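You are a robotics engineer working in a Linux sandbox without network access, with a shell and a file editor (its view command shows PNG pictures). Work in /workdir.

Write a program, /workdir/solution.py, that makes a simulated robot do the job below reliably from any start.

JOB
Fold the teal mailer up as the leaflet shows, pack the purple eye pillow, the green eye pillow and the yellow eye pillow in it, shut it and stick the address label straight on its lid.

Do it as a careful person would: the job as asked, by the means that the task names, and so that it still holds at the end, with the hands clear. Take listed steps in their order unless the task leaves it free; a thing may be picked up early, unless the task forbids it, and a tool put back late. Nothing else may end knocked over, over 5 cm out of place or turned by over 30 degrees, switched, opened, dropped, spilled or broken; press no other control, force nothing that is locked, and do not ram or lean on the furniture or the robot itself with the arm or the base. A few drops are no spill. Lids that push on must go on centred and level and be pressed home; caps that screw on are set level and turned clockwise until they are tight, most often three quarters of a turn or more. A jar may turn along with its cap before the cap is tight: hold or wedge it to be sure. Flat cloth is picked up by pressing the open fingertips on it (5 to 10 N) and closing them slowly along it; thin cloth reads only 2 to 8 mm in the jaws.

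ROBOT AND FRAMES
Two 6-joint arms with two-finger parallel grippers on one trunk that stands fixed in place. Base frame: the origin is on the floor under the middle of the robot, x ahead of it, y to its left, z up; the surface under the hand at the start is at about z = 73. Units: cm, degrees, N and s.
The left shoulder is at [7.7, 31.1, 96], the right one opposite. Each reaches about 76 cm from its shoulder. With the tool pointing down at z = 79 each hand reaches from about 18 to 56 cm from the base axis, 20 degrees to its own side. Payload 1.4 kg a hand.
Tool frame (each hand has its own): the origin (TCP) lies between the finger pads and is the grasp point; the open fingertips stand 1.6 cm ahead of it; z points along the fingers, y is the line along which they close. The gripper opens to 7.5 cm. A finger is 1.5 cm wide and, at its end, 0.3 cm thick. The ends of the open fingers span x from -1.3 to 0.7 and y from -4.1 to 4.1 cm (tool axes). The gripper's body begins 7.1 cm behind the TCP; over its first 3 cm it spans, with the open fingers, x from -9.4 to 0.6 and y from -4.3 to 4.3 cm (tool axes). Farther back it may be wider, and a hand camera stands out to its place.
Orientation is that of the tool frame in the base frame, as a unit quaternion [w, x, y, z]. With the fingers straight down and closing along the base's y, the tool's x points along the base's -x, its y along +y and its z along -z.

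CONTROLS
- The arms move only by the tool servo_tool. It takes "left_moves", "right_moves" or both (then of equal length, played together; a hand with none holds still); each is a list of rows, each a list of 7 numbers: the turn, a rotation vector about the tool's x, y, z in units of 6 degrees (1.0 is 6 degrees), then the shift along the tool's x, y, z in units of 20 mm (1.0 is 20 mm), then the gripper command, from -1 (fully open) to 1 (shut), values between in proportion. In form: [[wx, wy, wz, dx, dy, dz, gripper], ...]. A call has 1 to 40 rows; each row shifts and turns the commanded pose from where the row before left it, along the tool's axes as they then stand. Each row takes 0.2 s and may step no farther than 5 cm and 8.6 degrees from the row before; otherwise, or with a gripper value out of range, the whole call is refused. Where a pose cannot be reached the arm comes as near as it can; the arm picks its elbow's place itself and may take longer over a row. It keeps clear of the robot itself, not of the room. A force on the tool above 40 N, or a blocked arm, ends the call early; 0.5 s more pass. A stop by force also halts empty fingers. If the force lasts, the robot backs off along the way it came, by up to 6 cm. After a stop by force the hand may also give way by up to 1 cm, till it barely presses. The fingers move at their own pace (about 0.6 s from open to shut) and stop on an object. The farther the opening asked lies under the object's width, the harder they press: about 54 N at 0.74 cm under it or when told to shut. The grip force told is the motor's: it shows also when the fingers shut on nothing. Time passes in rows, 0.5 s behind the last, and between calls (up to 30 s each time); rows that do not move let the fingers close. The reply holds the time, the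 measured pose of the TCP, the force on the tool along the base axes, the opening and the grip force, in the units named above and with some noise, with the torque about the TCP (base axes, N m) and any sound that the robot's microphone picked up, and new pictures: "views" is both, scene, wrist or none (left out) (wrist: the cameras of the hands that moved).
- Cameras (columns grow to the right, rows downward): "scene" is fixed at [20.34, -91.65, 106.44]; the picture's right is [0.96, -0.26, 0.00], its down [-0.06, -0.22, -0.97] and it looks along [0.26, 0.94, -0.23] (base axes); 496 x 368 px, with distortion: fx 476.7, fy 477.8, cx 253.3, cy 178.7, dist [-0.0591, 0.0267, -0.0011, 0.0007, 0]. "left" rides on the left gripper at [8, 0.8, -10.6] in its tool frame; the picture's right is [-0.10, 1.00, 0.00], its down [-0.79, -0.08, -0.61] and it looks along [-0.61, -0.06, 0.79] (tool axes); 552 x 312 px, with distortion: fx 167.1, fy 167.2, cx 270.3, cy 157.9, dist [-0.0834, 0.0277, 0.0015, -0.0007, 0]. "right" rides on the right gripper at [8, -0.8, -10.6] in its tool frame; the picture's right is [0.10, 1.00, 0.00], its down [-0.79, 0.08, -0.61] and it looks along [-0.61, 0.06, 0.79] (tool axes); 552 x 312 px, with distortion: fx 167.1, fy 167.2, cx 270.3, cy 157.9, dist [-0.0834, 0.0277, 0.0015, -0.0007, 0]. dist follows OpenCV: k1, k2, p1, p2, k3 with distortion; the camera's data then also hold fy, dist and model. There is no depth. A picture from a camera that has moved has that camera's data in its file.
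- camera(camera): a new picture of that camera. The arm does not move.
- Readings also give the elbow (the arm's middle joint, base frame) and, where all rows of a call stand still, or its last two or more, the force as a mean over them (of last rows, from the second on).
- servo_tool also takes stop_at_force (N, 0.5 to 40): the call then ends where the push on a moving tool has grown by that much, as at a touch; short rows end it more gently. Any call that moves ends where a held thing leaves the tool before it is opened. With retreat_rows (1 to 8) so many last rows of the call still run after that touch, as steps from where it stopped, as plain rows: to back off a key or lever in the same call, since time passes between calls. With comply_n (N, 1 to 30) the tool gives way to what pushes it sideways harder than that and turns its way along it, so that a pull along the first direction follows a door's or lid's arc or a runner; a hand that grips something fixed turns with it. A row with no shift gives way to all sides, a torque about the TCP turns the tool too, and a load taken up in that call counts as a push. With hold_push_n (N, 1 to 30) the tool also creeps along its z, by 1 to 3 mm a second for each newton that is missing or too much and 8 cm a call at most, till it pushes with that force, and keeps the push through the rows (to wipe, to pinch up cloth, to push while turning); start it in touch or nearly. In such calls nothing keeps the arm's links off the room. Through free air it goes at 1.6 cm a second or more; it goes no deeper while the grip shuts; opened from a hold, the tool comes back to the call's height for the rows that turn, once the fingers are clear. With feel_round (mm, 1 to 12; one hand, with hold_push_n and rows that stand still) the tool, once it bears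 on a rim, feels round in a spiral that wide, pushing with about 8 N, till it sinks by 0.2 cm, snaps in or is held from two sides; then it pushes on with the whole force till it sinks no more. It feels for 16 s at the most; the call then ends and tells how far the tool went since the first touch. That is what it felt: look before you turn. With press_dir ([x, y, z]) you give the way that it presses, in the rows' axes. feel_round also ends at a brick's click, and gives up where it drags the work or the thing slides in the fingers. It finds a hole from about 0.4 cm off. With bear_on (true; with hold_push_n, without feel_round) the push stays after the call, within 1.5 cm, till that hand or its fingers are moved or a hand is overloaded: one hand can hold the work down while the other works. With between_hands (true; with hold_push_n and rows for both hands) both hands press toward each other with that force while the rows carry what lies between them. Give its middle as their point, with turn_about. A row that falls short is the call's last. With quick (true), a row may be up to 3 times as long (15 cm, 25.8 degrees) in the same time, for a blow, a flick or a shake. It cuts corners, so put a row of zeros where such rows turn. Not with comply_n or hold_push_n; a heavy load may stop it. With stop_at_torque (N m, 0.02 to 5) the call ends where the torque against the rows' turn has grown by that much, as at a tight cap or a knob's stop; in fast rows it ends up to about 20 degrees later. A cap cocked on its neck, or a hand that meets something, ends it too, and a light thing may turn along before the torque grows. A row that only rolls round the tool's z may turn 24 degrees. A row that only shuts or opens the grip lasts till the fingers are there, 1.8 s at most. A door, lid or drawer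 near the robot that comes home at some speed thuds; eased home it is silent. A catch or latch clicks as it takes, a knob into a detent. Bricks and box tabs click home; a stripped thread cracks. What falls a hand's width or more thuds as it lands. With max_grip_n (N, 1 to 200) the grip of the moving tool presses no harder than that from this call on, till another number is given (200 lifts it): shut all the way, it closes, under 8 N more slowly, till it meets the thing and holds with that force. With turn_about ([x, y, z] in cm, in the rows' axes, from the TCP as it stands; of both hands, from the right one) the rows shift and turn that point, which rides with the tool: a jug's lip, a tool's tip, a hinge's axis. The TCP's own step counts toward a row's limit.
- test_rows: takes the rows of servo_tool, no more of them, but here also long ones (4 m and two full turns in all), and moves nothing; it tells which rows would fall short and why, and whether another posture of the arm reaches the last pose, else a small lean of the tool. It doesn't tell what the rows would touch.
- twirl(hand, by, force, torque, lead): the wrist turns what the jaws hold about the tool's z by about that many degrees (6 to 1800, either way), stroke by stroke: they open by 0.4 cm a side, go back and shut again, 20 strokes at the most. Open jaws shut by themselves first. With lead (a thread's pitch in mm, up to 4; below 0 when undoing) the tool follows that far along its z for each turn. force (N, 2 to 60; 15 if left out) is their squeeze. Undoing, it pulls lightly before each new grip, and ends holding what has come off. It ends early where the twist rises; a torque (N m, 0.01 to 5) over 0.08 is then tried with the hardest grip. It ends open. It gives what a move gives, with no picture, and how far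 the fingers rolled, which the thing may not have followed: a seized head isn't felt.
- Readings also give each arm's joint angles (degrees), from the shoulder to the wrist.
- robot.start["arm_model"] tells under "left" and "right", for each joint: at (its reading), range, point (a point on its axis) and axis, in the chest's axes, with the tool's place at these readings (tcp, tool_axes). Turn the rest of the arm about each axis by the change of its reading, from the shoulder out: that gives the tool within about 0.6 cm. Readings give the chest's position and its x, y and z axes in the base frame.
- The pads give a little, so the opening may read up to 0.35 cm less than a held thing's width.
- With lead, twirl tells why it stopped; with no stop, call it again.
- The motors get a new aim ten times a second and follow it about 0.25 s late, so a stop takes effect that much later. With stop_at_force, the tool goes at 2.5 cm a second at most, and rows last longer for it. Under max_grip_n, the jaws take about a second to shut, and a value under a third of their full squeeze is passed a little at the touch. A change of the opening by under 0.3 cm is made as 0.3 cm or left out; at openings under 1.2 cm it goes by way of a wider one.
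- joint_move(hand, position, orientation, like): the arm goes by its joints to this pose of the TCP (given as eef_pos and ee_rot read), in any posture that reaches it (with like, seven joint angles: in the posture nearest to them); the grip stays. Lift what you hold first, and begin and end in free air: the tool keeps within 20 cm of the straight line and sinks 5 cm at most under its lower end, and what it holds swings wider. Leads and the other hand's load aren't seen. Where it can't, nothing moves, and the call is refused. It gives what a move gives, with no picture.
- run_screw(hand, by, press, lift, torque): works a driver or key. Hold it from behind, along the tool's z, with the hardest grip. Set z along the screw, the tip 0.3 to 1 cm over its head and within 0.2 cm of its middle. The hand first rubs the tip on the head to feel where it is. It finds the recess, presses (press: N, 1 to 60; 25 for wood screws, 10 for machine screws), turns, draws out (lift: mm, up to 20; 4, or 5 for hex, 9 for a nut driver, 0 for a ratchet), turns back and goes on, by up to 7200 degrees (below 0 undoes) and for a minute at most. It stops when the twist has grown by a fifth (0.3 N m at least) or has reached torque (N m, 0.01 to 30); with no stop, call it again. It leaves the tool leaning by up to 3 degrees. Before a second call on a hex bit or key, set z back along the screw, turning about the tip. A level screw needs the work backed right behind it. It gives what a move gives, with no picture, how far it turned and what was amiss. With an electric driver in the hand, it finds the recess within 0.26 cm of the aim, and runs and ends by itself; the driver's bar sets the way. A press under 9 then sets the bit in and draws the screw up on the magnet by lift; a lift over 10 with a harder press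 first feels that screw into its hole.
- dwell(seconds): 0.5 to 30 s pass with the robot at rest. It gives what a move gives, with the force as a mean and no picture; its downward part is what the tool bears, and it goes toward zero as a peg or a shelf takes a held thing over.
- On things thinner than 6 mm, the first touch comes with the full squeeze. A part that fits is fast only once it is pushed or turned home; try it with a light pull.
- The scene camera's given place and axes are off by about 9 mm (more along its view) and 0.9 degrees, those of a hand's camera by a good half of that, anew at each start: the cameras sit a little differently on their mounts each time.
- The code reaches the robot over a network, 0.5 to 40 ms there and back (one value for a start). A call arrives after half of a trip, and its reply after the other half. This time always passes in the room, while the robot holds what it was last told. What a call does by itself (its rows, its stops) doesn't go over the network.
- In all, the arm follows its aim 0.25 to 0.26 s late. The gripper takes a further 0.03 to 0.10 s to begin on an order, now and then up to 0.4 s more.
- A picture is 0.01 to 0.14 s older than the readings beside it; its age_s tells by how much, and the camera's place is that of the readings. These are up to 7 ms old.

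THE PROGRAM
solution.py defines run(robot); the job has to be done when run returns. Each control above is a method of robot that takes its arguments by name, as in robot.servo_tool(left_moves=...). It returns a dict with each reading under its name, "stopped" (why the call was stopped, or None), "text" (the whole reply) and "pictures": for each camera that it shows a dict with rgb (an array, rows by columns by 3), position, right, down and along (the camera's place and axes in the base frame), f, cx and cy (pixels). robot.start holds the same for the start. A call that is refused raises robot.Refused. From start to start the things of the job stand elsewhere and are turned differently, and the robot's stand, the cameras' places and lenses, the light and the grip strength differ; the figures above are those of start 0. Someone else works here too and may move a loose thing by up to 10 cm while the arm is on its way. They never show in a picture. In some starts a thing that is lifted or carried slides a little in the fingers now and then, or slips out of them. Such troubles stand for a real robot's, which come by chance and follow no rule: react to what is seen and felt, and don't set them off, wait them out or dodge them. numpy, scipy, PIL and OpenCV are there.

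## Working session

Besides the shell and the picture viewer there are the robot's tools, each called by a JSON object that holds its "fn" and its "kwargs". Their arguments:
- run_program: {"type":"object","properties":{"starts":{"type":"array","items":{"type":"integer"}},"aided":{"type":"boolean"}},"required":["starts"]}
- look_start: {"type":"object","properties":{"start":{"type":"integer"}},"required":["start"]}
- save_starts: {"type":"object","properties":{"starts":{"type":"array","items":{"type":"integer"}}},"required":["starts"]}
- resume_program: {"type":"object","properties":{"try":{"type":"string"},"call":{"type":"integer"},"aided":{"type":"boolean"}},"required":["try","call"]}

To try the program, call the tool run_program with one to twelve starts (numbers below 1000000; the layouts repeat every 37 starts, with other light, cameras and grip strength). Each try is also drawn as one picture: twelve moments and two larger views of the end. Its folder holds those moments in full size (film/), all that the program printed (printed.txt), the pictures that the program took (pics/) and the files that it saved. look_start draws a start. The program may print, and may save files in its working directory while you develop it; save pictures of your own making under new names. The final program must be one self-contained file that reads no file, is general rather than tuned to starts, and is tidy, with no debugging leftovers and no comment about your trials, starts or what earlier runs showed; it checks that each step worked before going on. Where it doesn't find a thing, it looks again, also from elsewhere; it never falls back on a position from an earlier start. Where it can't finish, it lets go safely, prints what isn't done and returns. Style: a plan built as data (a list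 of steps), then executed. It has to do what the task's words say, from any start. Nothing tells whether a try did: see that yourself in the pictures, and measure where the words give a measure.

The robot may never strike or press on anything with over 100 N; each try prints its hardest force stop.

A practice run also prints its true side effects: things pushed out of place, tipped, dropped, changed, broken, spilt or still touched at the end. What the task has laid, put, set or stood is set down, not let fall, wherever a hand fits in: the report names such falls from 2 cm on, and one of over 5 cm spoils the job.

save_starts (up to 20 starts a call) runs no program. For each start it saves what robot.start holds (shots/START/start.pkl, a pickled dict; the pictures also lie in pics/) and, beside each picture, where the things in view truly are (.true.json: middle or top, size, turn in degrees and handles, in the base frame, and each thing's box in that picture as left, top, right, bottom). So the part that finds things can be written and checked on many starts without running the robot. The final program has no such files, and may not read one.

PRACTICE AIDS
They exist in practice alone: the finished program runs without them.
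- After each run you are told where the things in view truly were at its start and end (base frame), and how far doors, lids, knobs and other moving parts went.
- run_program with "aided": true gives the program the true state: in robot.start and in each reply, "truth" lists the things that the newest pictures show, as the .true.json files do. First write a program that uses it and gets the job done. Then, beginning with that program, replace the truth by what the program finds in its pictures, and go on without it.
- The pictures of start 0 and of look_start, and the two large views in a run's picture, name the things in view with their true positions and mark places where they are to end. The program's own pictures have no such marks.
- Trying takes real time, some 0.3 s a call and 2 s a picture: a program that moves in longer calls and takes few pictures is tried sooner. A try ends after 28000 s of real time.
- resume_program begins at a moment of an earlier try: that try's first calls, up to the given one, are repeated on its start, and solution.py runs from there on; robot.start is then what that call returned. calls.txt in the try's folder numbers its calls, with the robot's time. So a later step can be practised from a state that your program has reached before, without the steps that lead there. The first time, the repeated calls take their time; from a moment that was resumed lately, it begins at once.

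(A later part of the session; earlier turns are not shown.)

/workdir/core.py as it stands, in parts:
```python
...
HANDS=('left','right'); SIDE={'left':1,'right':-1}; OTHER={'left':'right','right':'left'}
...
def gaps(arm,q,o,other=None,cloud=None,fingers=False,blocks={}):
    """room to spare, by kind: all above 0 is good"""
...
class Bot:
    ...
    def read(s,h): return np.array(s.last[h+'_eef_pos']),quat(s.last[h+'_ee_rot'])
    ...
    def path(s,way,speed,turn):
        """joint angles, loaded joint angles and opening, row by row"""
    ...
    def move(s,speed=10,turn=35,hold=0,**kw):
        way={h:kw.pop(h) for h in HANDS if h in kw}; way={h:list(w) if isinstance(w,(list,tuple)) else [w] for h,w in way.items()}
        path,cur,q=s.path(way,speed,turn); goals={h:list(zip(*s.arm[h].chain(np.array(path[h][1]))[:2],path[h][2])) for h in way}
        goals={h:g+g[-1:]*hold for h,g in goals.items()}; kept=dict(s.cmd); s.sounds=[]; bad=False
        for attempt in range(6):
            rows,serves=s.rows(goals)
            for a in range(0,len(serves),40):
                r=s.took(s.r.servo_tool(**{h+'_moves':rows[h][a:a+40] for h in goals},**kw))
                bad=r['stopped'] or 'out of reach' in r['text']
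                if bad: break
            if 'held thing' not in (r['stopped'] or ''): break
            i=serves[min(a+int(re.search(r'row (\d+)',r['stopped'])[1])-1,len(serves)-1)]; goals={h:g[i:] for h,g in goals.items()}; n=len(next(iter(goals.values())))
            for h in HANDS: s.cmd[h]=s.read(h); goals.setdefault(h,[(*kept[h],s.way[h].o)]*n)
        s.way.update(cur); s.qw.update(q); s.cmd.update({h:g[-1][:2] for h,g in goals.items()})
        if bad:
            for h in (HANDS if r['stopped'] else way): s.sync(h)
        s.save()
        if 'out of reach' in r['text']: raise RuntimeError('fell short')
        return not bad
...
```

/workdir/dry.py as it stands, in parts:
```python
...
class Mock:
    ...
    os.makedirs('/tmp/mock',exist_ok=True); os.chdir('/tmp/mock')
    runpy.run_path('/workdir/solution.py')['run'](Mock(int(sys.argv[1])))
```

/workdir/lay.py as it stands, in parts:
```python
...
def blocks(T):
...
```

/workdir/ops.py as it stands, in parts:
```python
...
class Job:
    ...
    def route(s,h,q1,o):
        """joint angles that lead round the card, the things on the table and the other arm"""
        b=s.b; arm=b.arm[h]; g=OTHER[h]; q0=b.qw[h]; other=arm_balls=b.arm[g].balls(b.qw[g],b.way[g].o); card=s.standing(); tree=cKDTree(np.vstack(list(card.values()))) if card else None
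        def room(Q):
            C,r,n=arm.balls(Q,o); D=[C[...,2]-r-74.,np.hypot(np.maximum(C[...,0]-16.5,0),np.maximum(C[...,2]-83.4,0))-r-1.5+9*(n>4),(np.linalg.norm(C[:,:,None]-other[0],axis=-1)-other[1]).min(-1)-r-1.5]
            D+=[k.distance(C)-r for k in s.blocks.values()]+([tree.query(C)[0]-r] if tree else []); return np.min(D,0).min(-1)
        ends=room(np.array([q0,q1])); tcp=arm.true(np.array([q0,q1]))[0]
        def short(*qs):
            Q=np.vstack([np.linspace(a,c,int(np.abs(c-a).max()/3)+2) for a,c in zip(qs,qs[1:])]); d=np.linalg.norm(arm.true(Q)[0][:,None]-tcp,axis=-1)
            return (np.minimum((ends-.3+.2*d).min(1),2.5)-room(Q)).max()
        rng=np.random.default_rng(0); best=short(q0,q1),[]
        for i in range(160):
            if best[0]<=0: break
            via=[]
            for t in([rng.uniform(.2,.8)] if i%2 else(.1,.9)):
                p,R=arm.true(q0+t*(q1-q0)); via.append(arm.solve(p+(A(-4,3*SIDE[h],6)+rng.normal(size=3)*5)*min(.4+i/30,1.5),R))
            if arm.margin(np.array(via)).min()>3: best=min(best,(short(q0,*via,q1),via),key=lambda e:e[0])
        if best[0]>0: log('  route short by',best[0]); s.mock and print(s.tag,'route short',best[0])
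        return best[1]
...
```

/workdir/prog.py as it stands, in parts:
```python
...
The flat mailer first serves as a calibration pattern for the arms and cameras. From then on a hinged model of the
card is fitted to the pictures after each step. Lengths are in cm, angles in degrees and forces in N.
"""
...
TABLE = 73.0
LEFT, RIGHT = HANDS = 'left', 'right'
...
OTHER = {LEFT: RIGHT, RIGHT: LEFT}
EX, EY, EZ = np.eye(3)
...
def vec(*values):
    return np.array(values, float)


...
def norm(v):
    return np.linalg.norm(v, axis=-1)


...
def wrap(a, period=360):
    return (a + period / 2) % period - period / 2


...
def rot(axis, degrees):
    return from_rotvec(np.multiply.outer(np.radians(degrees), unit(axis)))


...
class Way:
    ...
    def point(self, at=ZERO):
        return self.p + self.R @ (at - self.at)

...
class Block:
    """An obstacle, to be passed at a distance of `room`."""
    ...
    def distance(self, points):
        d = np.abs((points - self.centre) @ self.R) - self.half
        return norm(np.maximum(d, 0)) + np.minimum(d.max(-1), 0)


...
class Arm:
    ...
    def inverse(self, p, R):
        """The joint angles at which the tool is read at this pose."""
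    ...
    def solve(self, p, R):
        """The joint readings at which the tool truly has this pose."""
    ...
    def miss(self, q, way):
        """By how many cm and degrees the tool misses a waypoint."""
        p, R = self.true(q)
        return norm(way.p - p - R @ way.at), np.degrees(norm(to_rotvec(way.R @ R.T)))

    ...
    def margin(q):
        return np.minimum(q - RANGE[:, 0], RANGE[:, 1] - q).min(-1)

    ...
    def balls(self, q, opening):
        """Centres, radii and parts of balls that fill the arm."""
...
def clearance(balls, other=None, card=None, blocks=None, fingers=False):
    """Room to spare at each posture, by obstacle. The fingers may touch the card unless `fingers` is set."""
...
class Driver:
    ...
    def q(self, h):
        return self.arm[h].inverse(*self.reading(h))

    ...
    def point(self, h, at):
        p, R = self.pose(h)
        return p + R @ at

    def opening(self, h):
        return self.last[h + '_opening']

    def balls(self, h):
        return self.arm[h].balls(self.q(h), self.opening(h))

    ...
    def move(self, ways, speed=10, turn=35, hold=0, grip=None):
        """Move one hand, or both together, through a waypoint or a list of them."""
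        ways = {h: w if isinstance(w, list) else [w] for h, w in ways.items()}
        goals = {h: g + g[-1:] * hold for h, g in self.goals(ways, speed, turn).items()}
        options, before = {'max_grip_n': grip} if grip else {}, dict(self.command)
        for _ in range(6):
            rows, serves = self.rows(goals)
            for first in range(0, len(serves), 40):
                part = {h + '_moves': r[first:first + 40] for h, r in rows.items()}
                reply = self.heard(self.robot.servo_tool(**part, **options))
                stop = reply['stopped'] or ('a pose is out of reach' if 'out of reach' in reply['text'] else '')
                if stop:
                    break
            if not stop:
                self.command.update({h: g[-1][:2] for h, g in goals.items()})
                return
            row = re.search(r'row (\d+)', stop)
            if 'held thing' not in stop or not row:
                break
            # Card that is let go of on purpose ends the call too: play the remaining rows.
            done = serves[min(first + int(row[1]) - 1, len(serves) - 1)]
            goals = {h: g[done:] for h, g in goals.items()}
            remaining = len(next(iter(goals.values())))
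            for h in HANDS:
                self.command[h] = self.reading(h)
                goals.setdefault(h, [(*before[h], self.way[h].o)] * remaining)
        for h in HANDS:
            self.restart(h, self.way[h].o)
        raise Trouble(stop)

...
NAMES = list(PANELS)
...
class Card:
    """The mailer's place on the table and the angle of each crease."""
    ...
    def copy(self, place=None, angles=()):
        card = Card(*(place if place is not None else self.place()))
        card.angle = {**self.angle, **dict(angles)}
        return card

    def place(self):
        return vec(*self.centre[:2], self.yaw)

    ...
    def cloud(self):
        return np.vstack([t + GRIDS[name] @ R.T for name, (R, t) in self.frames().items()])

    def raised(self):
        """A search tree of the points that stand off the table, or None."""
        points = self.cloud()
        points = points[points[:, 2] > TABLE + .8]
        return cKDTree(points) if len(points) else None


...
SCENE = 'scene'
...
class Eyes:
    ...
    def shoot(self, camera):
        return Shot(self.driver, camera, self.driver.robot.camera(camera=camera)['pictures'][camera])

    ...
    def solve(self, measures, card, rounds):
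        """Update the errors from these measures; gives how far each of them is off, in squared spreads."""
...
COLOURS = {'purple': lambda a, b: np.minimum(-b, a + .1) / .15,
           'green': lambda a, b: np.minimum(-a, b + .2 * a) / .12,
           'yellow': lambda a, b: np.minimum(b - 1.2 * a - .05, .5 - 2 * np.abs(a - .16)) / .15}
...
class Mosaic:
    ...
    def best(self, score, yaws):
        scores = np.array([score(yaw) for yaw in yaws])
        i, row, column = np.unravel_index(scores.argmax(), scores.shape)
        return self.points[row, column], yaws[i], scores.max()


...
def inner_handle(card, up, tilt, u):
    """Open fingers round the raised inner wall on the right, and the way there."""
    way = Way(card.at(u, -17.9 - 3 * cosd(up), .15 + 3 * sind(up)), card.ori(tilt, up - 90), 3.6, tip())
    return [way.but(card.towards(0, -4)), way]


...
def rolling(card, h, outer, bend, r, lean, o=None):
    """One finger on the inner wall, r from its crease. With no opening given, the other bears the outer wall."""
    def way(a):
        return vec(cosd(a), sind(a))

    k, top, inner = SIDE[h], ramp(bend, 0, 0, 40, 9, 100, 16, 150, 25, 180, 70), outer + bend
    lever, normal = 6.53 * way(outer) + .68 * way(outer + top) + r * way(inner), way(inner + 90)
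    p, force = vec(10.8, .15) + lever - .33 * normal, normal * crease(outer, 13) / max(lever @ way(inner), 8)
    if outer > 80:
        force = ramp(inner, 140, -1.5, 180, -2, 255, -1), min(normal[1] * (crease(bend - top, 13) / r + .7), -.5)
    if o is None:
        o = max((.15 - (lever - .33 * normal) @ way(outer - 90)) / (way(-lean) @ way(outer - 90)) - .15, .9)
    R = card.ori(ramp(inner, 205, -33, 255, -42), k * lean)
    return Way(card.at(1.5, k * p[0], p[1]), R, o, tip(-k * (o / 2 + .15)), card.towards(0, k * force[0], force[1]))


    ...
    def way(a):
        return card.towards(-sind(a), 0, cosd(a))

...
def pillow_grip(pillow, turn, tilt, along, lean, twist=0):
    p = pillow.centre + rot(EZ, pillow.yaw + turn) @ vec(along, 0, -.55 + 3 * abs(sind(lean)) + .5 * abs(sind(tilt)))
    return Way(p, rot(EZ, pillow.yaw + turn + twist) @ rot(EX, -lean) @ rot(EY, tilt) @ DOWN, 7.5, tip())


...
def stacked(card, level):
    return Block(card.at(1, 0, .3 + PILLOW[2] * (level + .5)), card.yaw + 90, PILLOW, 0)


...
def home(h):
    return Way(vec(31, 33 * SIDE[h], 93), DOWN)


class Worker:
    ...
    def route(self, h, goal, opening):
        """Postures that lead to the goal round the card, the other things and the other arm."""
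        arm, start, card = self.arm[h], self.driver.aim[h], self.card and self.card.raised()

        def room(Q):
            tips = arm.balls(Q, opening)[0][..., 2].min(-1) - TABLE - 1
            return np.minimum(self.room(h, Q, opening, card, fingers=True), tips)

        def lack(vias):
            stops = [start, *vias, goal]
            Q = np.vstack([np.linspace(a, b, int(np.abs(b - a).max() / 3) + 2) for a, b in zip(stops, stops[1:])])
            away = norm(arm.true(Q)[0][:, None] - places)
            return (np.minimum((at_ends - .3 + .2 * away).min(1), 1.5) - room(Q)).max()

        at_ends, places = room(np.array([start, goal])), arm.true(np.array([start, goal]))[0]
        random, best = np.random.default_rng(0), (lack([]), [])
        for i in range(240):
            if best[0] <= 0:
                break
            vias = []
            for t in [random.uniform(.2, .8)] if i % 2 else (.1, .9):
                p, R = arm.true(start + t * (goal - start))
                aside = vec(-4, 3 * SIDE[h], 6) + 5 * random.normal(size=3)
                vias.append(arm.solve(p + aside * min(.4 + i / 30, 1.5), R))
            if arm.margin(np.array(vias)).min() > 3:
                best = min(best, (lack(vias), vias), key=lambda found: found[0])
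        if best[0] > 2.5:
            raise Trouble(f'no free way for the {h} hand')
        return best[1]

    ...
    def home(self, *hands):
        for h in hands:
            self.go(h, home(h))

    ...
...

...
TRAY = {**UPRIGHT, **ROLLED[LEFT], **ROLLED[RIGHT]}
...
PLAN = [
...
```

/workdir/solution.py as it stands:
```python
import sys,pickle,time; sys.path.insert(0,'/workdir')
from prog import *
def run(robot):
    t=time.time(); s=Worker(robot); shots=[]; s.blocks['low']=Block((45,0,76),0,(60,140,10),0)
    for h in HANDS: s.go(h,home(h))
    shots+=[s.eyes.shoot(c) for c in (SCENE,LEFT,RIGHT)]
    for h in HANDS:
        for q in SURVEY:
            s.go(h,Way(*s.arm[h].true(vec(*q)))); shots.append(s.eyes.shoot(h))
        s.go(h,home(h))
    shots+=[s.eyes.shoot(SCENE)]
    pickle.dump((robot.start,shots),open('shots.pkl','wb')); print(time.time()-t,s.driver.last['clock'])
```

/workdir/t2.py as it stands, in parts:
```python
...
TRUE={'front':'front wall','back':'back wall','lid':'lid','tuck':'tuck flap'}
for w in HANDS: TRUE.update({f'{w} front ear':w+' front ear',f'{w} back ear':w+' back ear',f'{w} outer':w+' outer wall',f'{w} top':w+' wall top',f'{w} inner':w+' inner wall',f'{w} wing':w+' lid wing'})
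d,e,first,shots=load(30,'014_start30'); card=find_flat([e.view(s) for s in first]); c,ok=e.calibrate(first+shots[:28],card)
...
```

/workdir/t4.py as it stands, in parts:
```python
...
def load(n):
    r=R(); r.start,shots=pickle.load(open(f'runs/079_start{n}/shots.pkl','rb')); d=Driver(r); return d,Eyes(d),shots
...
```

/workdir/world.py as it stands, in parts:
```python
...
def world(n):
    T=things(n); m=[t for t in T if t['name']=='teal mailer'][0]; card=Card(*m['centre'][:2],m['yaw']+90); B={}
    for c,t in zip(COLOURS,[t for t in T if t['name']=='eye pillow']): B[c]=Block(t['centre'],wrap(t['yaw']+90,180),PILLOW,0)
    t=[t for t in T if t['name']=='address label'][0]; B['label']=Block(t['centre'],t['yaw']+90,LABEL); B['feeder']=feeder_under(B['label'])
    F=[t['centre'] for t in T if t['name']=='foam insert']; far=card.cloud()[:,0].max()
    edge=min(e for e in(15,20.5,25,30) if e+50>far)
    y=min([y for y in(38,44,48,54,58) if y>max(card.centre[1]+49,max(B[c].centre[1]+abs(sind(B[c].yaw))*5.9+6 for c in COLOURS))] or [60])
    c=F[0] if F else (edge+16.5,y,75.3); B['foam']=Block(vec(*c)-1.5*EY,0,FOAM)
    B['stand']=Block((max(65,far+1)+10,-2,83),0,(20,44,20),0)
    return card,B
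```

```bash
        self.hold_down(.5, -6, (-22, -25), 24)
        self.look(LEFT, aim=LEFT)
        self.move(LEFT, ear_handle(self.card, 0, 2.2, 5), ear_handle(self.card, 0, 2.2))
        self.move(LEFT, ear_handle(self.card, 0), hold=4, grip=15)
        self.require_grip(LEFT, 'front ear')
        self.move(LEFT, *(ear_handle(self.card, a) for a in range(10, 71, 10)), speed=5)
        self.driver.wait(3)
        self.move(LEFT, ear_handle(self.card, 35).slack())
        self.move(LEFT, ear_handle(self.card, 35, 3), ear_handle(self.card, 35, 3, 5).but(1.5 * EZ), grip=200)
        self.move(LEFT, hover(self.way[LEFT], 9), speed=14)
        self.lift(RIGHT, 11 * EZ)
        self.check(LEFT, {'front': 34, 'left front ear': 15}, 22, doubt=7)

    def clamp_front(self):
        """Stand on the base behind the front wall and shut the fingers: the wall comes upright between them."""
        self.approach(RIGHT, lambda: wall_clamp(self.card, 7.5, 0, -5.9).but(11 * EZ))
        way = wall_clamp(self.card, 7.5, 0, -5.9)
        self.move(RIGHT, way.but(4.5 * EZ), way.but(EZ), way, way.but(F=-14 * EZ), speed=14)
        self.move(RIGHT, *(wall_clamp(self.card, o) for o in np.linspace(6.8, 1.9, 8)),
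                  wall_clamp(self.card, 0, 20, -6.65), hold=4, grip=200)
        self.require_grip(RIGHT, 'front wall')
        self.accept(RIGHT)
        self.expect({'front': 87}, 4)

    def fold_ear(self, h, wall):
        """Push an ear right over, so that it springs back to about a right angle."""
        def way(a):
            return behind_ear(self.card, h, wall, a)

        def aside():
            return way(start).slack(self.card.towards(0, SIDE[h] * 4.5, 1.5) if wall == 'back' else 5 * EZ)

        name, inwards = f'{h} {wall} ear', -1.5 if wall == 'back' else 1.5
        if self.bent(name, 76):
            return
        start = -26 if self.card.angle[name] < 50 else 5
        self.approach(h, lambda: hover(aside(), 7 if wall == 'back' else 3))
        angles = np.linspace(start + 16, 165 if wall == 'back' else 152, 13)
        self.move(h, aside(), way(start).slack(), *map(way, angles), speed=7, hold=3)
        self.lift(h, self.card.towards(inwards, 0, 7))
        self.check(h, {name: 84}, 60)

    def tap_back(self):
        """Freshen the back wall's crease."""
        self.onto_lid()
        self.move(LEFT, *(under_lid(self.card, a, 75, 6, 0) for a in (88, 100, 85)))
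        self.off_lid(79)
        self.check(LEFT, {'back': 78}, 66, doubt=6)

    def hold_ears(self):
        """Pinch the tips of both left ears and draw them down to the base: that holds both walls upright."""
        def over():
            return ear_tips(self.card, self.card.angle['back'], 5).but(self.card.towards(-2, .5, 9))

        self.approach(LEFT, over)
        card, a = self.card, self.card.angle['back']
        way = ear_tips(card, a, 5).but(card.towards(0, .5))
        self.move(LEFT, way.but(card.towards(-1, 0, 4)), way)
        self.driver.settle(LEFT, .2)
        self.move(LEFT, ear_tips(card, a, 1.3), hold=2)
        self.move(LEFT, ear_tips(card, a), hold=6, grip=8)
        self.move(LEFT, *(ear_tips(card, b, 0, 4) for b in np.linspace(a, 91, 4)[1:]), speed=3, hold=1)
        self.move(LEFT, ear_tips(card, 91, 0, 18).but(-.4 * EZ), speed=3, hold=1)
        self.move(LEFT, self.way[LEFT].but(), hold=3, grip=200)
        self.require_grip(LEFT, 'ears', .4, .3)
        self.move(RIGHT, self.way[RIGHT].slack(o=3), hold=2)
        self.lift(RIGHT, 10 * EZ)
        self.move(LEFT, self.way[LEFT].but(p=self.driver.point(LEFT, tip()), F=-EZ))
        self.shift(LEFT, RIGHT)
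        self.move(LEFT, self.way[LEFT].but(F=-15 * EZ))
        self.expect({'back': 90, 'front': 87, 'left back ear': 90, 'left front ear': 90}, 5)

    def flatten_wing(self):
        """The wing that was raised for a finger is pushed flat again, out of the side wall's way."""
        if not self.bent('left wing', 7):
            return
        way = before_wing(self.card, 48)
        self.go(LEFT, way.but(self.card.towards(-2, 2, 2)))
        self.move(LEFT, way, *(before_wing(self.card, a) for a in (10, -15, -45)), speed=6, hold=2)
        self.move(LEFT, before_wing(self.card, 0), way.but(self.card.towards(-1, 2)))
        self.expect({'left wing': 0}, 5)

    def roll_side(self, h):
        """Roll a side wall up, over the ears and down inside. The other hand tips the tray if the wall lies flat."""
        g, held = OTHER[h], self.way[OTHER[h]]
        self.approach(h, lambda: hover(under_side(self.card, h, 25.7), 9))
        card, ways = self.card, rolls(self.card, h)
        if h == LEFT:
            tipped = held.turned(card.at(0, -10.8), rot(card.towards(1, 0), 7))
            self.move(g, held.but(F=-3 * EZ), tipped.but(F=-3 * EZ), turn=15)
        self.move(h, under_side(card, h, 25.7), under_side(card, h, 22.6))
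        self.driver.move({g: [held.but(F=-3 * EZ), held], h: ways[:2]}, turn=15)
        self.move(h, *ways[2:6], speed=8)
        self.move(h, *ways[6:], speed=5)
        self.expect({f'{h} outer': 45, f'{h} top': 20, f'{h} inner': 55}, 15)

    def latch_side(self, h):
        """Shut the double wall and press it down until its tabs click into the base."""
        def closing(o, z):
            return Way(self.card.at(1.9, SIDE[h] * 11, z), self.card.ori(-44), o, tip(SIDE[h] * o / 2))

        clicks, palm = self.driver.clicks, palm_on_side(self.card, h, 0).but(F=-20 * EZ)
        self.move(h, closing(2.6, 3.2), closing(1.7, 3.5), closing(0, 3.8).but(self.card.towards(0, -.5 * SIDE[h])),
                  hold=4, grip=35, speed=2)
        self.require_grip(h, 'side wall', 1.4, .9)
        self.move(h, self.way[h].but(o=1.3), hold=1)
        self.move(h, palm.slack(o=1.3), speed=4)
        for _ in range(3):
            if self.driver.clicks == clicks:
                self.move(h, palm.but(o=self.way[h].o), hold=1)
                self.move(h, palm.but(o=1.3), hold=2)
            if self.driver.clicks == clicks:
                self.move(h, palm, hold=4)
        self.move(h, palm.slack(.8 * EZ, o=self.way[h].o))
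        self.move(h, palm.slack(.8 * EZ, o=2.5), hold=2, grip=200)
        self.require(self.clicked(clicks), f'the {h} side wall has not locked')
        self.expect(ROLLED[h], 2)

    def clicked(self, before):
        return self.driver.clicks > before

    def grip_side(self, u, z, tilt):
        """The right hand, which stands round the right wall, takes hold of it."""
        way = side_grip(self.card, RIGHT, u, z, tilt, 2.6)
        self.move(RIGHT, way.but(EZ), way)
        self.move(RIGHT, way.but(o=0), hold=3, grip=200)
        self.require_grip(RIGHT, 'side wall', .95, .35)

    def slide_tray(self, part, force):
        self.move(RIGHT, self.way[RIGHT].but(F=-EZ))
        self.shift(RIGHT, part)
        self.move(RIGHT, self.way[RIGHT].but(F=-force * EZ))
        self.require_grip(RIGHT, 'side wall', .95, .35)

    def take_tray(self, part, u, z, tilt, force):
        """Slide the tray to a site by its right wall, and keep it pressed to the table there."""
        self.approach(RIGHT, lambda: side_grip(self.card, RIGHT, u, 3, tilt, 2.6).but(self.card.towards(-2, 0, 7)))
        self.grip_side(u, z, tilt)
        self.slide_tray(part, force)

    def off_side(self, h):
        way = self.way[h].slack()
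        self.move(h, way)
        self.move(h, way.but(o=2.5), hold=1, grip=200)
        self.move(h, way.but(self.card.towards(-4, 0, 9), o=2.5), speed=14)


EOF
cat > src/8c_finish.py <<'EOF'
# ---------------------------------------------------------------- packing, shutting and labelling

class Job(Folder):
    def __init__(self, robot):
        super().__init__(robot)
        self.packed = []

    def pack(self, colour):
        """Lay a pillow on top of those in the tray, by way of a handier place if need be."""
        for _ in range(4):
            if colour in self.packed:
                return
            self.approach(LEFT, lambda: pillow_grip(stacked(self.card, 4), 0, 15, 0, 0))
            if self.transfer(colour, [stacked(self.card, len(self.packed))], 20):
                self.see_pillow(colour)
                u, v, _ = (self.blocks[colour].centre - self.card.centre) @ self.card.axes()
                self.require(abs(u) < 4 and abs(v) < 5, f'the {colour} pillow is not in the tray')
                self.packed.append(colour)
                del self.blocks[colour]
                return
            spots = [spot for _, spot in self.parking(colour, np.c_[self.card.cloud(), np.ones(len(self.card.cloud())) * 5])]
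            self.transfer(colour, spots[:12:2], 55) or self.drag(colour)
        raise Trouble(f'the {colour} pillow cannot be gripped')

    def fold_tuck(self):
        if self.bent('tuck', 40):
            return
        self.approach(LEFT, lambda: tuck_grip(self.card, 0, 3, 12))
        a = max(self.card.angle['tuck'], 0)
        self.move(LEFT, tuck_grip(self.card, a, 3, 12), tuck_grip(self.card, a, 3))
        self.driver.settle(LEFT, .2)
        self.move(LEFT, tuck_grip(self.card, a).slack(), hold=4, grip=200)
        self.require_grip(LEFT, 'tuck flap')
        self.move(LEFT, *(tuck_grip(self.card, b) for b in np.linspace(a, 104, 8)[1:]), turn=25, hold=2)
        self.move(LEFT, tuck_grip(self.card, 85), tuck_grip(self.card, 70), tuck_grip(self.card, 52).slack())
        self.move(LEFT, tuck_grip(self.card, 52, 2.5), tuck_grip(self.card, 52, 2.5, 13))
        self.check(LEFT, {'tuck': 51}, 38, doubt=6)

    def start_wing(self, h):
        """Bend a wing so far that a finger can go on to push it from outside."""
        name = f'{h} wing'
        if self.bent(name, 30):
            return
        self.approach(h, lambda: wing_grip(self.card, h, max(self.card.angle[name], 3), 3.5, 17.5))
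        a = max(self.card.angle[name], 3)
        self.move(h, wing_grip(self.card, h, a, 3.5))
        self.move(h, wing_grip(self.card, h, a).slack(), hold=4, grip=20)
        self.require_grip(h, 'wing')
        self.move(h, *(wing_grip(self.card, h, b) for b in np.linspace(15, 78, 5)), turn=25, hold=2)
        self.move(h, wing_grip(self.card, h, 37).slack())
        self.move(h, wing_grip(self.card, h, 37, 2.5), wing_grip(self.card, h, 37, 2.5, 17), grip=200)
        self.expect({name: 38}, 6)

    def fold_wing(self, h):
        """Push a wing flat against the lid and take both between the fingers, while the other hand bears the push."""
        g, held = OTHER[h], self.way[OTHER[h]]
        self.approach(h, lambda: beside_lid(self.card, h, 0, 1.7, 16.5))
        ways = [behind_wing(self.card, h, a, 37) for a in (37, 48, 60, 75, 90, 105, 120, 135, 150, 160)]
        bearing = [held.but(F=held.F - way.F, T=held.T - np.cross(way.p - held.p, way.F) / 100) for way in ways]
        self.driver.move({h: ways, g: bearing}, speed=5)
        self.driver.move({h: lid_grip(self.card, h, 0, 0), g: held}, hold=4)
        self.move(h, lid_grip(self.card, h, 0, 1.6 * (h == LEFT)), grip=200)
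        self.expect({f'{h} wing': 172}, 2)
        self.require_grip(h, 'lid and its wing', .75, .35)

    def off_wing(self, h, a, gap):
        self.move(h, beside_lid(self.card, h, a, 2.1, 6.7), hold=1)
        self.move(h, beside_lid(self.card, h, a, gap, 9.2), beside_lid(self.card, h, a, gap, 15), speed=5)
        self.expect({f'{h} wing': 98})

    def crease_lid(self):
        """Bend the lid forward, and slide the box to its last site on the way back."""
        self.move(LEFT, *(lid_grip(self.card, LEFT, a) for a in (0, 10, 20, 30, 45, 58)), turn=20, hold=2)
        self.require_grip(LEFT, 'lid and its wing', .75, .35)
        self.card = self.card.copy(self.sites['shut'])
        self.move(LEFT, lid_grip(self.card, LEFT, 37, .3), lid_grip(self.card, LEFT, 29, 0), speed=6, turn=20)
        self.off_wing(LEFT, 29, 3.4)
        self.check(LEFT, {'lid': 28}, 18, doubt=5)

    def shut(self):
        """The right hand bends the tuck flap in and lowers the lid, against the left hand behind the box."""
        def together(*stages, speed):
            ways = [straddle(card, *stage) for stage in stages]
            stops = [stop.but(F=-card.towards(1, 0) * max(way.F @ card.towards(1, 0) - .3, 0)) for way in ways]
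            self.driver.move({LEFT: stops, RIGHT: ways}, speed=speed)

        def over():
            return straddle(self.card, self.card.angle['lid'], self.card.angle['tuck'], 3.9, -20, 7.5).slack(3 * EZ)

        self.go(LEFT, backstop(self.card).but(self.card.towards(1.5, 0, 2)))
        self.approach(RIGHT, over)
        card, stop = self.card, backstop(self.card)
        self.move(LEFT, stop)
        self.move(RIGHT, over().but(-2.4 * EZ))
        for h in HANDS:
            self.driver.settle(h)
        together((42, 54, 3.9, -20, 7.5), (50, 60, 3.9, -20, 7.5), (55, 72, 3.8, -20, 7.5), speed=5)
        together((56, 85, 3.7, -22), (56, 100, 3.6, -26), (56, 114, 3.6, -30), speed=4)
        for h in HANDS:
            self.driver.settle(h)
        together((63, 112, 3.6, -28), (70, 108, 3.5, -26), speed=3)
        way = self.way[RIGHT]
        way = way.but(p=card.on('lid', 22.5, 0, -.15, {'lid': 71}), o=6, at=tip(-3 * np.sign(way.at[1])), F=-2 * EZ)
        self.driver.move({LEFT: stop, RIGHT: way})
        self.move(RIGHT, *(way.but(p=card.on('lid', u, 0, -.15, {'lid': a}), R=straddle(card, a, 90, 3, tilt).R,
                                   F=-push * EZ) for a, u, tilt, push in ((80, 23, -15, 3), (90, 24, -5, 5))), speed=4)
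        self.move(RIGHT, self.way[RIGHT].but(F=-15 * EZ), hold=3)
        self.lift(RIGHT, 8 * EZ)
        self.lift(LEFT, card.towards(1, 3, 7))
        self.expect({'tuck': 90, 'left wing': 90, 'right wing': 90}, 2)
        self.check(RIGHT, {'lid': 90}, 86, doubt=5)

    def see_label(self):
        """Look closely at the label on its feeder; tells whether it still lies where it was thought to."""
        before = self.blocks['label']
        now = find_label(self.views(RIGHT), before.centre, 15) or self.seek('label')
        self.blocks.update(label=now, feeder=feeder_under(now))
        return norm(now.centre - before.centre) < 1.5 and abs(now.yaw - before.yaw) < 8

    def take_label(self):
        def make(swing):
            label = self.blocks['label']
            return [label_grip(label, swing, 3).but(label.R @ shift) for shift in (vec(-5, 0, 2), ZERO)]

        if RIGHT in self.held:
            return
        self.home(LEFT)
        for _ in range(4):
            margins = {swing: Arm.margin(np.array([self.arm[RIGHT].solve(w.point(), w.R) for w in (
                *make(swing), laying(self.card, swing, 33, 3), laying(self.card, swing, 6))])).min()
                for swing in (0, 15, -15, 30, -30)}
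            swing = max(margins, key=lambda swing: min(margins[swing], 8))
            self.go(RIGHT, make(swing)[0])
            if self.see_label():
                break
        far, way = make(swing)
        self.move(RIGHT, far.but(-2 * EZ), way)
        self.driver.settle(RIGHT)
        self.move(RIGHT, way.but(o=0), hold=4, grip=20)
        label = self.blocks['label']
        self.move(RIGHT, way.but(label.R @ vec(-.5, 0, 2), o=0), speed=3)
        self.move(RIGHT, way.but(label.R @ vec(-2, 0, 7), o=0), speed=6)
        self.require_grip(RIGHT, 'label', .1, .08)
        self.held[RIGHT] = swing

    def lay_label(self):
        swing = self.held[RIGHT]
        self.approach(RIGHT, lambda: laying(self.card, swing, 33, 3))
        card = self.card
        self.driver.settle(RIGHT)
        self.move(RIGHT, *(laying(card, swing, a) for a in (33, 25, 15, 6)), speed=3)

        def make(*tilts):
            return [Way(on_lid(card, 2.8), card.ori(*tilts), 0, tip())]

        tilts, _ = self.choose(LEFT, make, (0, 15, -15), (20, 0, 40), (-30, -60, -90, 60))
        way = make(*tilts)[0]
        self.go(LEFT, way.but(4 * EZ))
        self.move(LEFT, way.but(EZ), way, way.but(F=-8 * EZ))
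        opened = self.way[RIGHT].but(.5 * EZ, o=1.4)
        self.move(RIGHT, opened, hold=2)
        self.move(RIGHT, opened.but(card.towards(-5, 0, .5)), speed=3, grip=200)
        del self.held[RIGHT]
        self.lift(RIGHT, card.towards(-2, -8, 6))
        self.lift(LEFT, 1.5 * EZ)
        for u in (0, -3):
            tap = way.but(p=on_lid(card, u))
            self.move(LEFT, tap.but(1.5 * EZ), tap, tap.but(F=-8 * EZ), tap, tap.but(1.5 * EZ))
        self.lift(LEFT, 8 * EZ)


EOF
cat > src/9_plan.py <<'EOF'
# ---------------------------------------------------------------- the plan

# Each stage is a list of steps. When a step fails, the hands let go, the card is looked at and the stage starts anew.
PLAN = [
    ('find the things', [('survey',), ('choose_sites',)]),
    ('clear the work place', [('clear_pillows',), ('home', LEFT)]),
    ('lay the mailer straight', [
        ('prise', RIGHT, 'right inner', (0, -3, 3), -17.9, 6.37, (-15, 0, -28, 12), (45, 50), 20), ('lay_straight',)]),
    ('raise the back wall', [('prise', LEFT, 'left wing', [19.6], 9.7, 5.34, (-35, -45), [38], 11), ('raise_back',)]),
    ('crease the back wall', [('crease_back',)]),
    ('slide the mailer back', [('carry_by_lid',), ('home', RIGHT)]),
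    ('raise the front wall', [('raise_front',)]),
    ('fold the right side', [
        ('clamp_front',), ('fold_ear', LEFT, 'back'), ('fold_ear', LEFT, 'front'), ('tap_back',), ('hold_ears',),
        ('fold_ear', RIGHT, 'back'), ('fold_ear', RIGHT, 'front'), ('roll_side', RIGHT), ('latch_side', RIGHT),
        ('off_side', LEFT), ('off_side', RIGHT)]),
    ('fold the left side', [
        ('take_tray', LEFT, 1.5, 1, -38, 12), ('fold_ear', LEFT, 'back'), ('fold_ear', LEFT, 'front'),
        ('flatten_wing',), ('roll_side', LEFT), ('latch_side', LEFT), ('off_side', LEFT),
        ('slide_tray', 'pack', 1), ('off_side', RIGHT), ('home', RIGHT)]),
    *[(f'pack the {colour} eye pillow', [('pack', colour)]) for colour in COLOURS],
    ('fold the flaps of the lid', [
        ('home', LEFT), ('take_tray', 'lid', -1, 3, -42, 10), ('fold_tuck',), ('start_wing', LEFT), ('fold_wing', LEFT),
        ('off_side', RIGHT), ('start_wing', RIGHT), ('fold_wing', RIGHT), ('off_wing', RIGHT, 0, 2), ('crease_lid',)]),
    ('shut the lid', [('shut',)]),
    ('stick the label on', [('take_label',), ('lay_label',)]),
    ('take the hands away', [('home', *HANDS)]),
]
ATTEMPTS = 3


def do_stage(job, steps):
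    """Gives the last trouble if the stage has not worked in the end."""
    for attempt in range(ATTEMPTS):
        try:
            if attempt:
                job.recover()
            for name, *arguments in steps:
                getattr(job, name)(*arguments)
            return None
        except (Trouble, job.driver.robot.Refused) as error:
            trouble = error
    return trouble


def run(robot):
    job = Job(robot)
    for i, (name, steps) in enumerate(PLAN):
        trouble = do_stage(job, steps)
        if trouble:
            print(f'Could not {name}: {trouble}. Not done: ' + ', '.join(name for name, _ in PLAN[i:]) + '.')
            return
    print('The mailer is folded, packed, shut and labelled.')
EOF
python3 - <<'EOF'
p='/workdir/src/7b_moves.py'; s=open(p).read()
s=s.replace('''    def expect(self''','''    def recover(self):
        self.free_hands()
        if self.card:
            self.unsure = {name: 12 for name in self.unsure}
            self.inspect(*(h for h in HANDS if h not in self.held))

    def expect(self''')
open(p,'w').write(s.rstrip()+'\n\n\n')
EOF
python3 build.py; python3 -c "import prog"; awk 'length>120{print FILENAME": "FNR}' src/*.py
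```

```text
src/5_eyes.py: 77
src/8c_finish.py: 21
```

```bash
cd /workdir && df -h . | tail -1; du -sh runs; ls runs/079_start1/pics | head -5; head -5 runs/079_start1/calls.txt; head -3 runs/076_start30/calls.txt; tail -2 runs/076_start30/calls.txt; grep -n "def state" -A22 core.py | cut -c1-260; grep -n "'!!'\|!! " core.py | cut -c1-300
```

```text
/dev/vda        252G  2.8G   79G   4% /
1.1G	runs
000_left.json
000_left.png
000_right.json
000_right.png
000_scene.json
1 1.6 s servo_tool
2 3.5 s servo_tool
3 3.6 s camera
4 3.6 s camera
5 3.6 s camera
1 2.0 s servo_tool
2 3.3 s servo_tool
3 4.8 s servo_tool
479 636.6 s camera
480 636.6 s camera
219:    def state(s,tag='',cams=('scene',),hands=HANDS):
220-        s.truth={}
221-        for c in cams: s.look(c)
222-        m=s.truth.get('teal mailer',{})
223-        log(f'[{tag}] t={s.last["clock"]} n={len(s.rec)}',m.get('centre'),m.get('yaw'),m.get('tilt'),' '.join(''.join(w[0] for w in k.split())+('' if 'wing' not in k else 'g')+'=%d'%round(v['now']) for k,v in sorted(s.truth.items()) if 'now' in v and abs(v
224-        for h in hands:
225-            w=s.way[h]; p,R=s.pose(h)
226-            log('    ',h,'err',p+R@w.at-w.p,np.degrees(logR(R@w.R.T)).round(1),'push',s.push(h).round(1),'o',s.last[h+'_opening'],s.last[h+'_grip_force'],'q',s.q(h).round())
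```

```bash
cd /workdir && grep -n "leant\|!!" core.py | cut -c1-300; cat > dev.py <<'EOF'
"""Development wrapper: logging, truth comparison, resuming."""
import sys,pickle,glob,time,traceback,os
sys.path.insert(0,'/workdir')
import prog
from prog import *
np.set_printoptions(precision=1,suppress=True,linewidth=200)
TRUE={'front':'front wall','back':'back wall','lid':'lid','tuck':'tuck flap'}
for w in HANDS: TRUE.update({f'{w} front ear':w+' front ear',f'{w} back ear':w+' back ear',f'{w} outer':w+' outer wall',f'{w} top':w+' wall top',f'{w} inner':w+' inner wall',f'{w} wing':w+' lid wing'})
def short(n): return n if ' ' not in n else n[0].upper()+''.join(w[0] for w in n.split()[1:])
def log(*a):
    with open('log.txt','a') as f: print(*[round(x,2) if isinstance(x,float) else x for x in a],file=f)
class Proxy:
    def __init__(s,robot,n=0): s.r=robot; s.start=robot.start; s.Refused=robot.Refused; s.n=n; s.truth={}; s.pillows=[]; s.pics=0; s.clock=robot.start['clock']; s.said=set()
    def __getattr__(s,name):
        def call(**k):
            s.n+=1; r=getattr(s.r,name)(**k); s.clock=r.get('clock',s.clock); s.pics+=len(r.get('pictures') or ()) if name=='camera' else 0
            if name=='camera':
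                T=r.get('truth') or []; T=T['things'] if isinstance(T,dict) else T
                s.truth.update({t['name'].replace('teal mailer ',''):t for t in T}); s.pillows=[t for t in T if t['name']=='eye pillow']
            if r.get('stopped'): log('    STOP',r['stopped'][:110])
            for l in r['text'].split('\n'):
                if any(w in l for w in('leant','click','thud','crack','out of reach','fell short','struck')) and l not in s.said: log('    !!',l[:130]); s.said.add(l)
            return r
        return call
class Dev(Job):
    gauge=None; extra=True
    @property
    def P(s): return s.driver.robot
    def true_place(s):
        m=s.P.truth.get('teal mailer')
        if m and s.gauge:
            e,t=s.gauge; return np.r_[e[:2]+(rot(EZ,e[2]-t[2])@vec(*(vec(*m['centre'][:2])-t[:2]),0))[:2],wrap(m['yaw']+90+e[2]-t[2])]
    def to_mine(s,p):
        e,t=s.gauge; return vec(*e[:2],0)+rot(EZ,e[2]-t[2])@(vec(*p)-vec(*t[:2],0))
    def survey(s):
        super().survey(); m=s.P.truth.get('teal mailer')
        if m: s.gauge=s.card.place(),vec(*m['centre'][:2],m['yaw']+90)
        log('   card',s.card.place(),'true',s.gauge and s.gauge[1],{n:(*b.centre[:2].round().astype(int).tolist(),round(b.yaw)) for n,b in s.blocks.items()})
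    def choose_sites(s): super().choose_sites(); log('   sites',{k:v.tolist() for k,v in s.sites.items()})
    def views(s,*cams): s.P.truth={}; s.seen=super().views(*cams); return s.seen
    def look(s,*hands,aim=None):
        before,unsure=s.card,dict(s.unsure); t0=time.process_time(); ok=super().look(*hands,aim=aim); T=s.P.truth; tp=s.true_place(); f=prog.LAST[0]
        ang={n:T[k]['now'] for n,k in TRUE.items() if k in T}
        txt=' '.join(f'{short(n)}={ang[n]:.0f}'+(f'({s.card.angle[n]:.0f})' if abs(ang[n]-s.card.angle[n])>3.5 else '') if n in ang else f'{short(n)}=?{s.card.angle[n]:.0f}' for n in NAMES[1:] if (abs(ang[n])>3 or abs(s.card.angle[n])>3 if n in ang else not T and abs(s.card.angle[n])>3) and not(n in ang and 'top' in n or n in ang and abs(ang[n]-90)<6 and abs(s.card.angle[n]-90)<6 and n in TRAY and s.card.angle[n.split()[0]+' outer' if ' ' in n else 'left outer']>80))
        tilt=T.get('teal mailer',{}).get('tilt',0)
        log(f'   look#{s.P.pics-len(s.seen)}',''.join(h[0] for h in hands),'' if ok else 'UNSEEN',f'{f.matched}/{f.missed}',s.card.place(),'err' if tp is not None else '',(s.card.place()-tp) if tp is not None else '',f'tilt {tilt}' if tilt>1 else '',txt,('off '+str(s.arm[aim].offset)) if aim and norm(s.arm[aim].offset)>.25 else '')
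        pickle.dump(dict(card=before,unsure=unsure,after=s.card,views=[pack(v) for v in s.seen],fitted=[(v.p,v.R) for v in f.views],true=(tp,ang)),open(f'look{s.P.pics-len(s.seen):03d}.pkl','wb'))
        return ok
    def note(s,tag,*hands,cams=(SCENE,)):
        """extra pictures and the true state, without the program learning from them"""
        s.P.truth={}; n=s.P.pics
        for c in cams: s.eyes.shoot(c)
        T=s.P.truth; log(f'   note#{n}',tag,s.true_place(),T.get('teal mailer',{}).get('tilt'),' '.join(f'{short(n)}={T[k]["now"]:.0f}' for n,k in TRUE.items() if k in T and abs(T[k]['now'])>3))
        for h in hands: w=s.way[h]; log('      ',h,'err',s.driver.point(h,w.at)-w.p,'o',s.driver.opening(h),'q',s.driver.q(h).round())
    def gap(s,h,e):
        o=super().gap(h,e); s.gaps.append(o); return o
    def hold_down(s,*a):
        super().hold_down(*a); w=s.way[RIGHT]; log('   pin err',s.driver.point(RIGHT,w.at)-w.p)
    def pinch_up(s,h,way,*a):
        ok=super().pinch_up(h,way,*a); log('   pinch',ok,s.gaps); s.gaps=[]; return ok
    def route(s,h,goal,opening):
        v=super().route(h,goal,opening)
        if prog.LAST[1]>.3: log('   route short',prog.LAST[1])
        return v
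    def see_pillow(s,c):
        ok=super().see_pillow(c); b=s.blocks[c]; t=min(s.P.pillows,key=lambda t:norm(s.to_mine(t['centre'])-b.centre),default=None) if s.gauge else None
        log(f'   pillow#{s.P.pics-1}',c,ok,b.centre,round(b.yaw),*(('err',b.centre-s.to_mine(t['centre']),round(wrap(b.yaw-t['yaw']-90,180)),'tilt',t['tilt']) if t else ())); return ok
    def see_label(s):
        ok=super().see_label(); b=s.blocks['label']; t=s.P.truth.get('address label')
        log(f'   label#{s.P.pics-1}',ok,b.centre,round(b.yaw),*(('err',b.centre-s.to_mine(t['centre']),round(wrap(b.yaw-t['yaw']-90,180))) if t and s.gauge else ())); return ok
    def carry_pillow(s,c,way,goal): ok=super().carry_pillow(c,way,goal); log('   carried',c,way.p,'->',goal.p,ok,s.gaps); s.gaps=[]; return ok
    def drag(s,c): log('   drag',c); super().drag(c)
def pack(v):
    v=copy.copy(v); v.rgb=np.float16(v.rgb); v.coarse=None; return v
def unpack(v):
    v=copy.copy(v); v.rgb=np.float32(v.rgb); return v
prog.LAST=[None,0]; _track=prog.track
def track(*a): prog.LAST[0]=_track(*a); return prog.LAST[0]
prog.track=track
def dump(job,where):
    P=job.driver.robot; keep=job.driver.last; job.driver.robot=None; job.seen=None; job.driver.last={k:v for k,v in keep.items() if k not in('pictures','truth')}
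    pickle.dump((job.__dict__,where),open(f'state{P.n:04d}.pkl','wb')); job.driver.robot=P; job.driver.last=keep
def play(robot,resume=None,until=None,cls=Dev,attempts=None,then=None):
    where=(0,0); t0=time.time()
    if resume:
        d,n=resume; job=cls.__new__(cls); job.__dict__,where=pickle.load(open(glob.glob(f'/workdir/runs/{d}*/state{n:04d}.pkl')[0],'rb')); job.driver.robot=Proxy(robot,n)
    else: job=cls(Proxy(robot))
    job.gaps=[]; P=job.driver.robot
    if then: return then(job)
    for i,(name,steps) in enumerate(PLAN):
        if i<where[0]: continue
        if until is not None and i>until: break
        for attempt in range(attempts or ATTEMPTS):
            try:
                if attempt: log('  RECOVER'); job.recover()
                for j,(step,*args) in enumerate(steps):
                    if not attempt and (i,j)<where: continue
                    dump(job,(i,j)); log(f'[{P.n}] t={P.clock:.0f} {i}.{j}',step,*[a for a in args if isinstance(a,str)]); job.gaps=[]; P.said=set()
                    getattr(job,step)(*args)
                    if job.gaps: log('   gaps',job.gaps)
                break
            except (Trouble,robot.Refused) as e: log('  TROUBLE',e,job.gaps); job.extra and job.note('trouble',cams=(SCENE,*HANDS))
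            except Exception: log(traceback.format_exc()); print('crash',name); return
        else: print('gave up:',name); log('GAVE UP',round(time.time()-t0),'s real'); return
    dump(job,(i,0)); job.extra and job.note('end',cams=(SCENE,)); log(f'[{P.n}] END t={P.clock:.0f}',round(time.time()-t0),'s real')
EOF
cat > build.py <<'EOF'
import glob,sys
def text(): return ''.join(open(f).read() for f in sorted(glob.glob('/workdir/src/[0-9]*.py'))).rstrip()+'\n'
t=text(); open('/workdir/prog.py','w').write(t.replace("        if best[0] > 2.5:\n","        LAST[1] = best[0]\n        if best[0] > 2.5:\n")+'LAST=[None,0]\n')
if 'final' in sys.argv: open('/workdir/solution.py','w').write(t)
EOF
cat > dry2.py <<'EOF'
"""Kinematic dry run over layouts."""
import dev; from dev import *; from dry import Mock; from world import world
class Dry(Job):
    extra=False; tag=''
    def survey(s):
        s.blocks={'things': Block((45, 0, TABLE + 3), 0, (60, 140, 10), 0)}; s.home(*HANDS); s.card,s.blocks=world(s.driver.robot.r.n); s.bad={}
        leg=s.driver.leg
        def watch(h,end,q_end,rows):
            q0=s.driver.aim[h]; out=leg(h,end,q_end,rows); arm=s.arm[h]; Q=np.array([arm.inverse(p,R) for p,R,o in out]); g=OTHER[h]
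            room=clearance(arm.balls(Q if end.joint else q_end[None],end.o),s.arm[g].balls(s.driver.aim[g],s.way[g].o),None,{n:b for n,b in s.blocks.items() if n not in COLOURS or 'pack' not in s.tag and 'clear' not in s.tag})
            room={k:v.min()+{'table':1.1,'arm':1,'shelf':.5}.get(k,.7) for k,v in room.items()}; room['turn']=2-arm.miss(q_end,end)[1]
            room.update({'card-'+n:b.distance(s.card.cloud()).min() for n,b in s.blocks.items()})
            for k,v in room.items():
                if v<0: key=(s.tag,h[0],k); s.bad[key]=min(s.bad.get(key,0),round(v,1))
            return out
        s.driver.leg=watch
    def look(s,*h,aim=None): s.driver.robot.r.pics+=len(h)+1; return True
    def gap(s,h,e): return e
    def clicked(s,b): return True
    def see_pillow(s,c): return True
    def see_label(s): return True
    def transfer(s,c,spots,st):
        p=s.blocks[c]; ok=super().transfer(c,spots,st)
        if ok and len(spots)>1: s.acts.append(f'{p.centre[:2].round().astype(int)}>{s.blocks[c].centre[:2].round().astype(int)}{s.blocks[c].yaw}')
        return ok
    def drag(s,c): s.acts.append('drag%s'%s.blocks[c].centre[:2].round().astype(int)); super().drag(c)
    def route(s,h,*a):
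        v=super().route(h,*a)
        if prog.LAST[1]>.5 and hasattr(s,'bad'): s.bad[s.tag,h[0],'route']=-round(prog.LAST[1],1)
        return v
def dry(n):
    m=Mock(n); s=Dry(Proxy(m)); s.acts=[]; t=time.time()
    try:
        for name,steps in PLAN:
            for step,*args in steps: s.tag=' '.join([step]+[a[0] for a in args if isinstance(a,str)]); getattr(s,step)(*args)
    except Trouble as e: print('  TROUBLE',s.tag,e)
    return f'{n} {m.t:.0f}s {m.calls}c {m.pics}p {time.time()-t:.0f}cpu '+' '.join(s.acts)+' | '+'; '.join(f'{" ".join(k)} {v}' for k,v in s.bad.items())
if __name__=='__main__':
    os.makedirs('/tmp/mock',exist_ok=True); os.chdir('/tmp/mock')
    for n in sys.argv[1:]: print(dry(int(n)),flush=True)
EOF
python3 build.py; export OMP_NUM_THREADS=1; python3 dry2.py 30
```

```text
154:        if extra or r['stopped']: log('   !!',r['stopped'] or extra)
  TROUBLE pack p the purple pillow cannot be gripped
30 448s 244c 74p 9cpu [28 32]>[37 44]0 [41 34]>[50 42]0 [37 44]>[35 32]90 [35 32]>[35 32]90 [35 32]>[35 32]90 [35 32]>[35 32]90 | prise r r r shelf -2.0; prise l l l table -1.3; hold_ears l table -2.6; hold_ears l shelf -1.0; fold_ear r b r feeder -0.8; roll_side r l table -2.6; off_side l l table -2.6; off_side l l shelf -2.1; off_side r r arm -1.0
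```

```bash
cd /workdir && sed -i 's/^        leg=s.driver.leg$/        leg=s.driver.leg; s.driver.q=lambda h:s.driver.aim[h]/' dry2.py && export OMP_NUM_THREADS=1 && cat > t9.py <<'EOF'
from dry2 import *
s=Dry(Proxy(Mock(30))); s.survey(); s.choose_sites(); print(s.sites)
s.card=Card(*s.sites['pack']).copy(angles=TRAY); card=s.card.raised(); arm=s.arm[LEFT]
for turn in (0,180):
  for tilt in (0,10,-10,20,-20):
    for lean in (0,8,-8):
        w=pillow_grip(stacked(s.card,0),turn,tilt,0,lean); q=arm.solve(w.point(),w.R); r=clearance(arm.balls(q,6.3),None,card,None)
        print(turn,tilt,lean,q.round(),round(Arm.margin(q),1),{k:round(float(v),1) for k,v in r.items() if v<1})
EOF
python3 t9.py
```

```text
{'flat': array([34.,  4.,  8.]), 'front': array([40.5,  0. ,  0. ]), 'right': array([41.,  2., -8.]), 'left': array([41.,  0.,  0.]), 'pack': array([40.,  6., -8.]), 'lid': array([48.,  0.,  0.]), 'shut': array([44.,  2.,  8.])}
0 0 0 [ 29.  45.  96.  39.  90. 111.] 6.6 {'card': -3.3}
0 0 8 [ 31.  40. 106.  27.  93. 113.] 5.4 {'card': -0.7}
0 0 -8 [ 28.  51.  84.  52.  87. 110.] 8.0 {'card': -2.1}
0 10 0 [ 25.  44. 101.  32.  80. 108.] 10.5 {'card': -3.4}
0 10 8 [ 26.  39. 111.  20.  83. 108.] 9.7 {'card': -0.9}
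0 10 -8 [ 24.  50.  89.  46.  78. 106.] 11.5 {'card': -1.9}
0 -10 0 [ 33.  48.  89.  47.  99. 116.] 2.2 {'card': -3.2}
0 -10 8 [ 35.  42. 100.  35. 103. 118.] 0.5 {'card': -0.5}
0 -10 -8 [ 32.  54.  77.  60.  96. 114.] 4.1 {'card': -2.2}
0 20 0 [ 21.  45. 104.  26.  71. 104.] 14.0 {'card': -3.5}
0 20 8 [ 22.  40. 113.  14.  73. 105.] 13.5 {'card': -1.2}
0 20 -8 [ 21.  50.  94.  40.  69. 103.] 14.7 {'card': -2.0}
0 -20 0 [ 37.  53.  81.  57. 107. 121.] -2.9 {'card': -2.9}
0 -20 8 [ 39.  46.  92.  46. 111. 123.] -5.2 {'card': -0.3}
0 -20 -8 [ 36.  59.  67.  70. 104. 118.] -0.4 {'card': -2.7}
180 0 0 [ 39.  52.  83.  45.  90. -59.] 42.7 {'card': -2.9}
180 0 8 [ 38.  59.  69.  59.  86. -61.] 29.0 {'card': -2.3}
180 0 -8 [ 41.  46.  94.  33.  94. -57.] 54.5 {'card': -0.3}
180 10 0 [ 43.  58.  73.  55.  98. -55.] 33.3 {'card': -2.7}
180 10 8 [ 41.  65.  58.  68.  94. -57.] 19.6 {'card': -2.6}
180 10 -8 [ 44.  52.  84.  43. 103. -53.] 44.7 {'card': -0.2}
180 -10 0 [ 36.  47.  91.  37.  81. -62.] 50.6 {'card': -3.0}
180 -10 8 [ 34.  54.  78.  51.  78. -64.] 36.7 {'card': -2.0}
180 -10 -8 [ 37.  42. 101.  25.  85. -61.] 57.1 {'card': -0.3}
180 20 0 [ 45.  66.  60.  66. 106. -51.] 22.2 {'card': -2.5}
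180 20 8 [ 44.  75.  43.  80. 102. -54.] 7.7 {'card': -3.1}
180 20 -8 [ 47.  60.  72.  55. 110. -48.] 33.3 {'card': -1.1}
180 -20 0 [ 32.  44.  97.  31.  72. -65.] 53.0 {'card': -3.2}
180 -20 8 [ 30.  50.  85.  45.  69. -66.] 43.5 {'card': -1.9}
180 -20 -8 [ 33.  39. 107.  18.  75. -64.] 53.8 {'card': -0.4}
```

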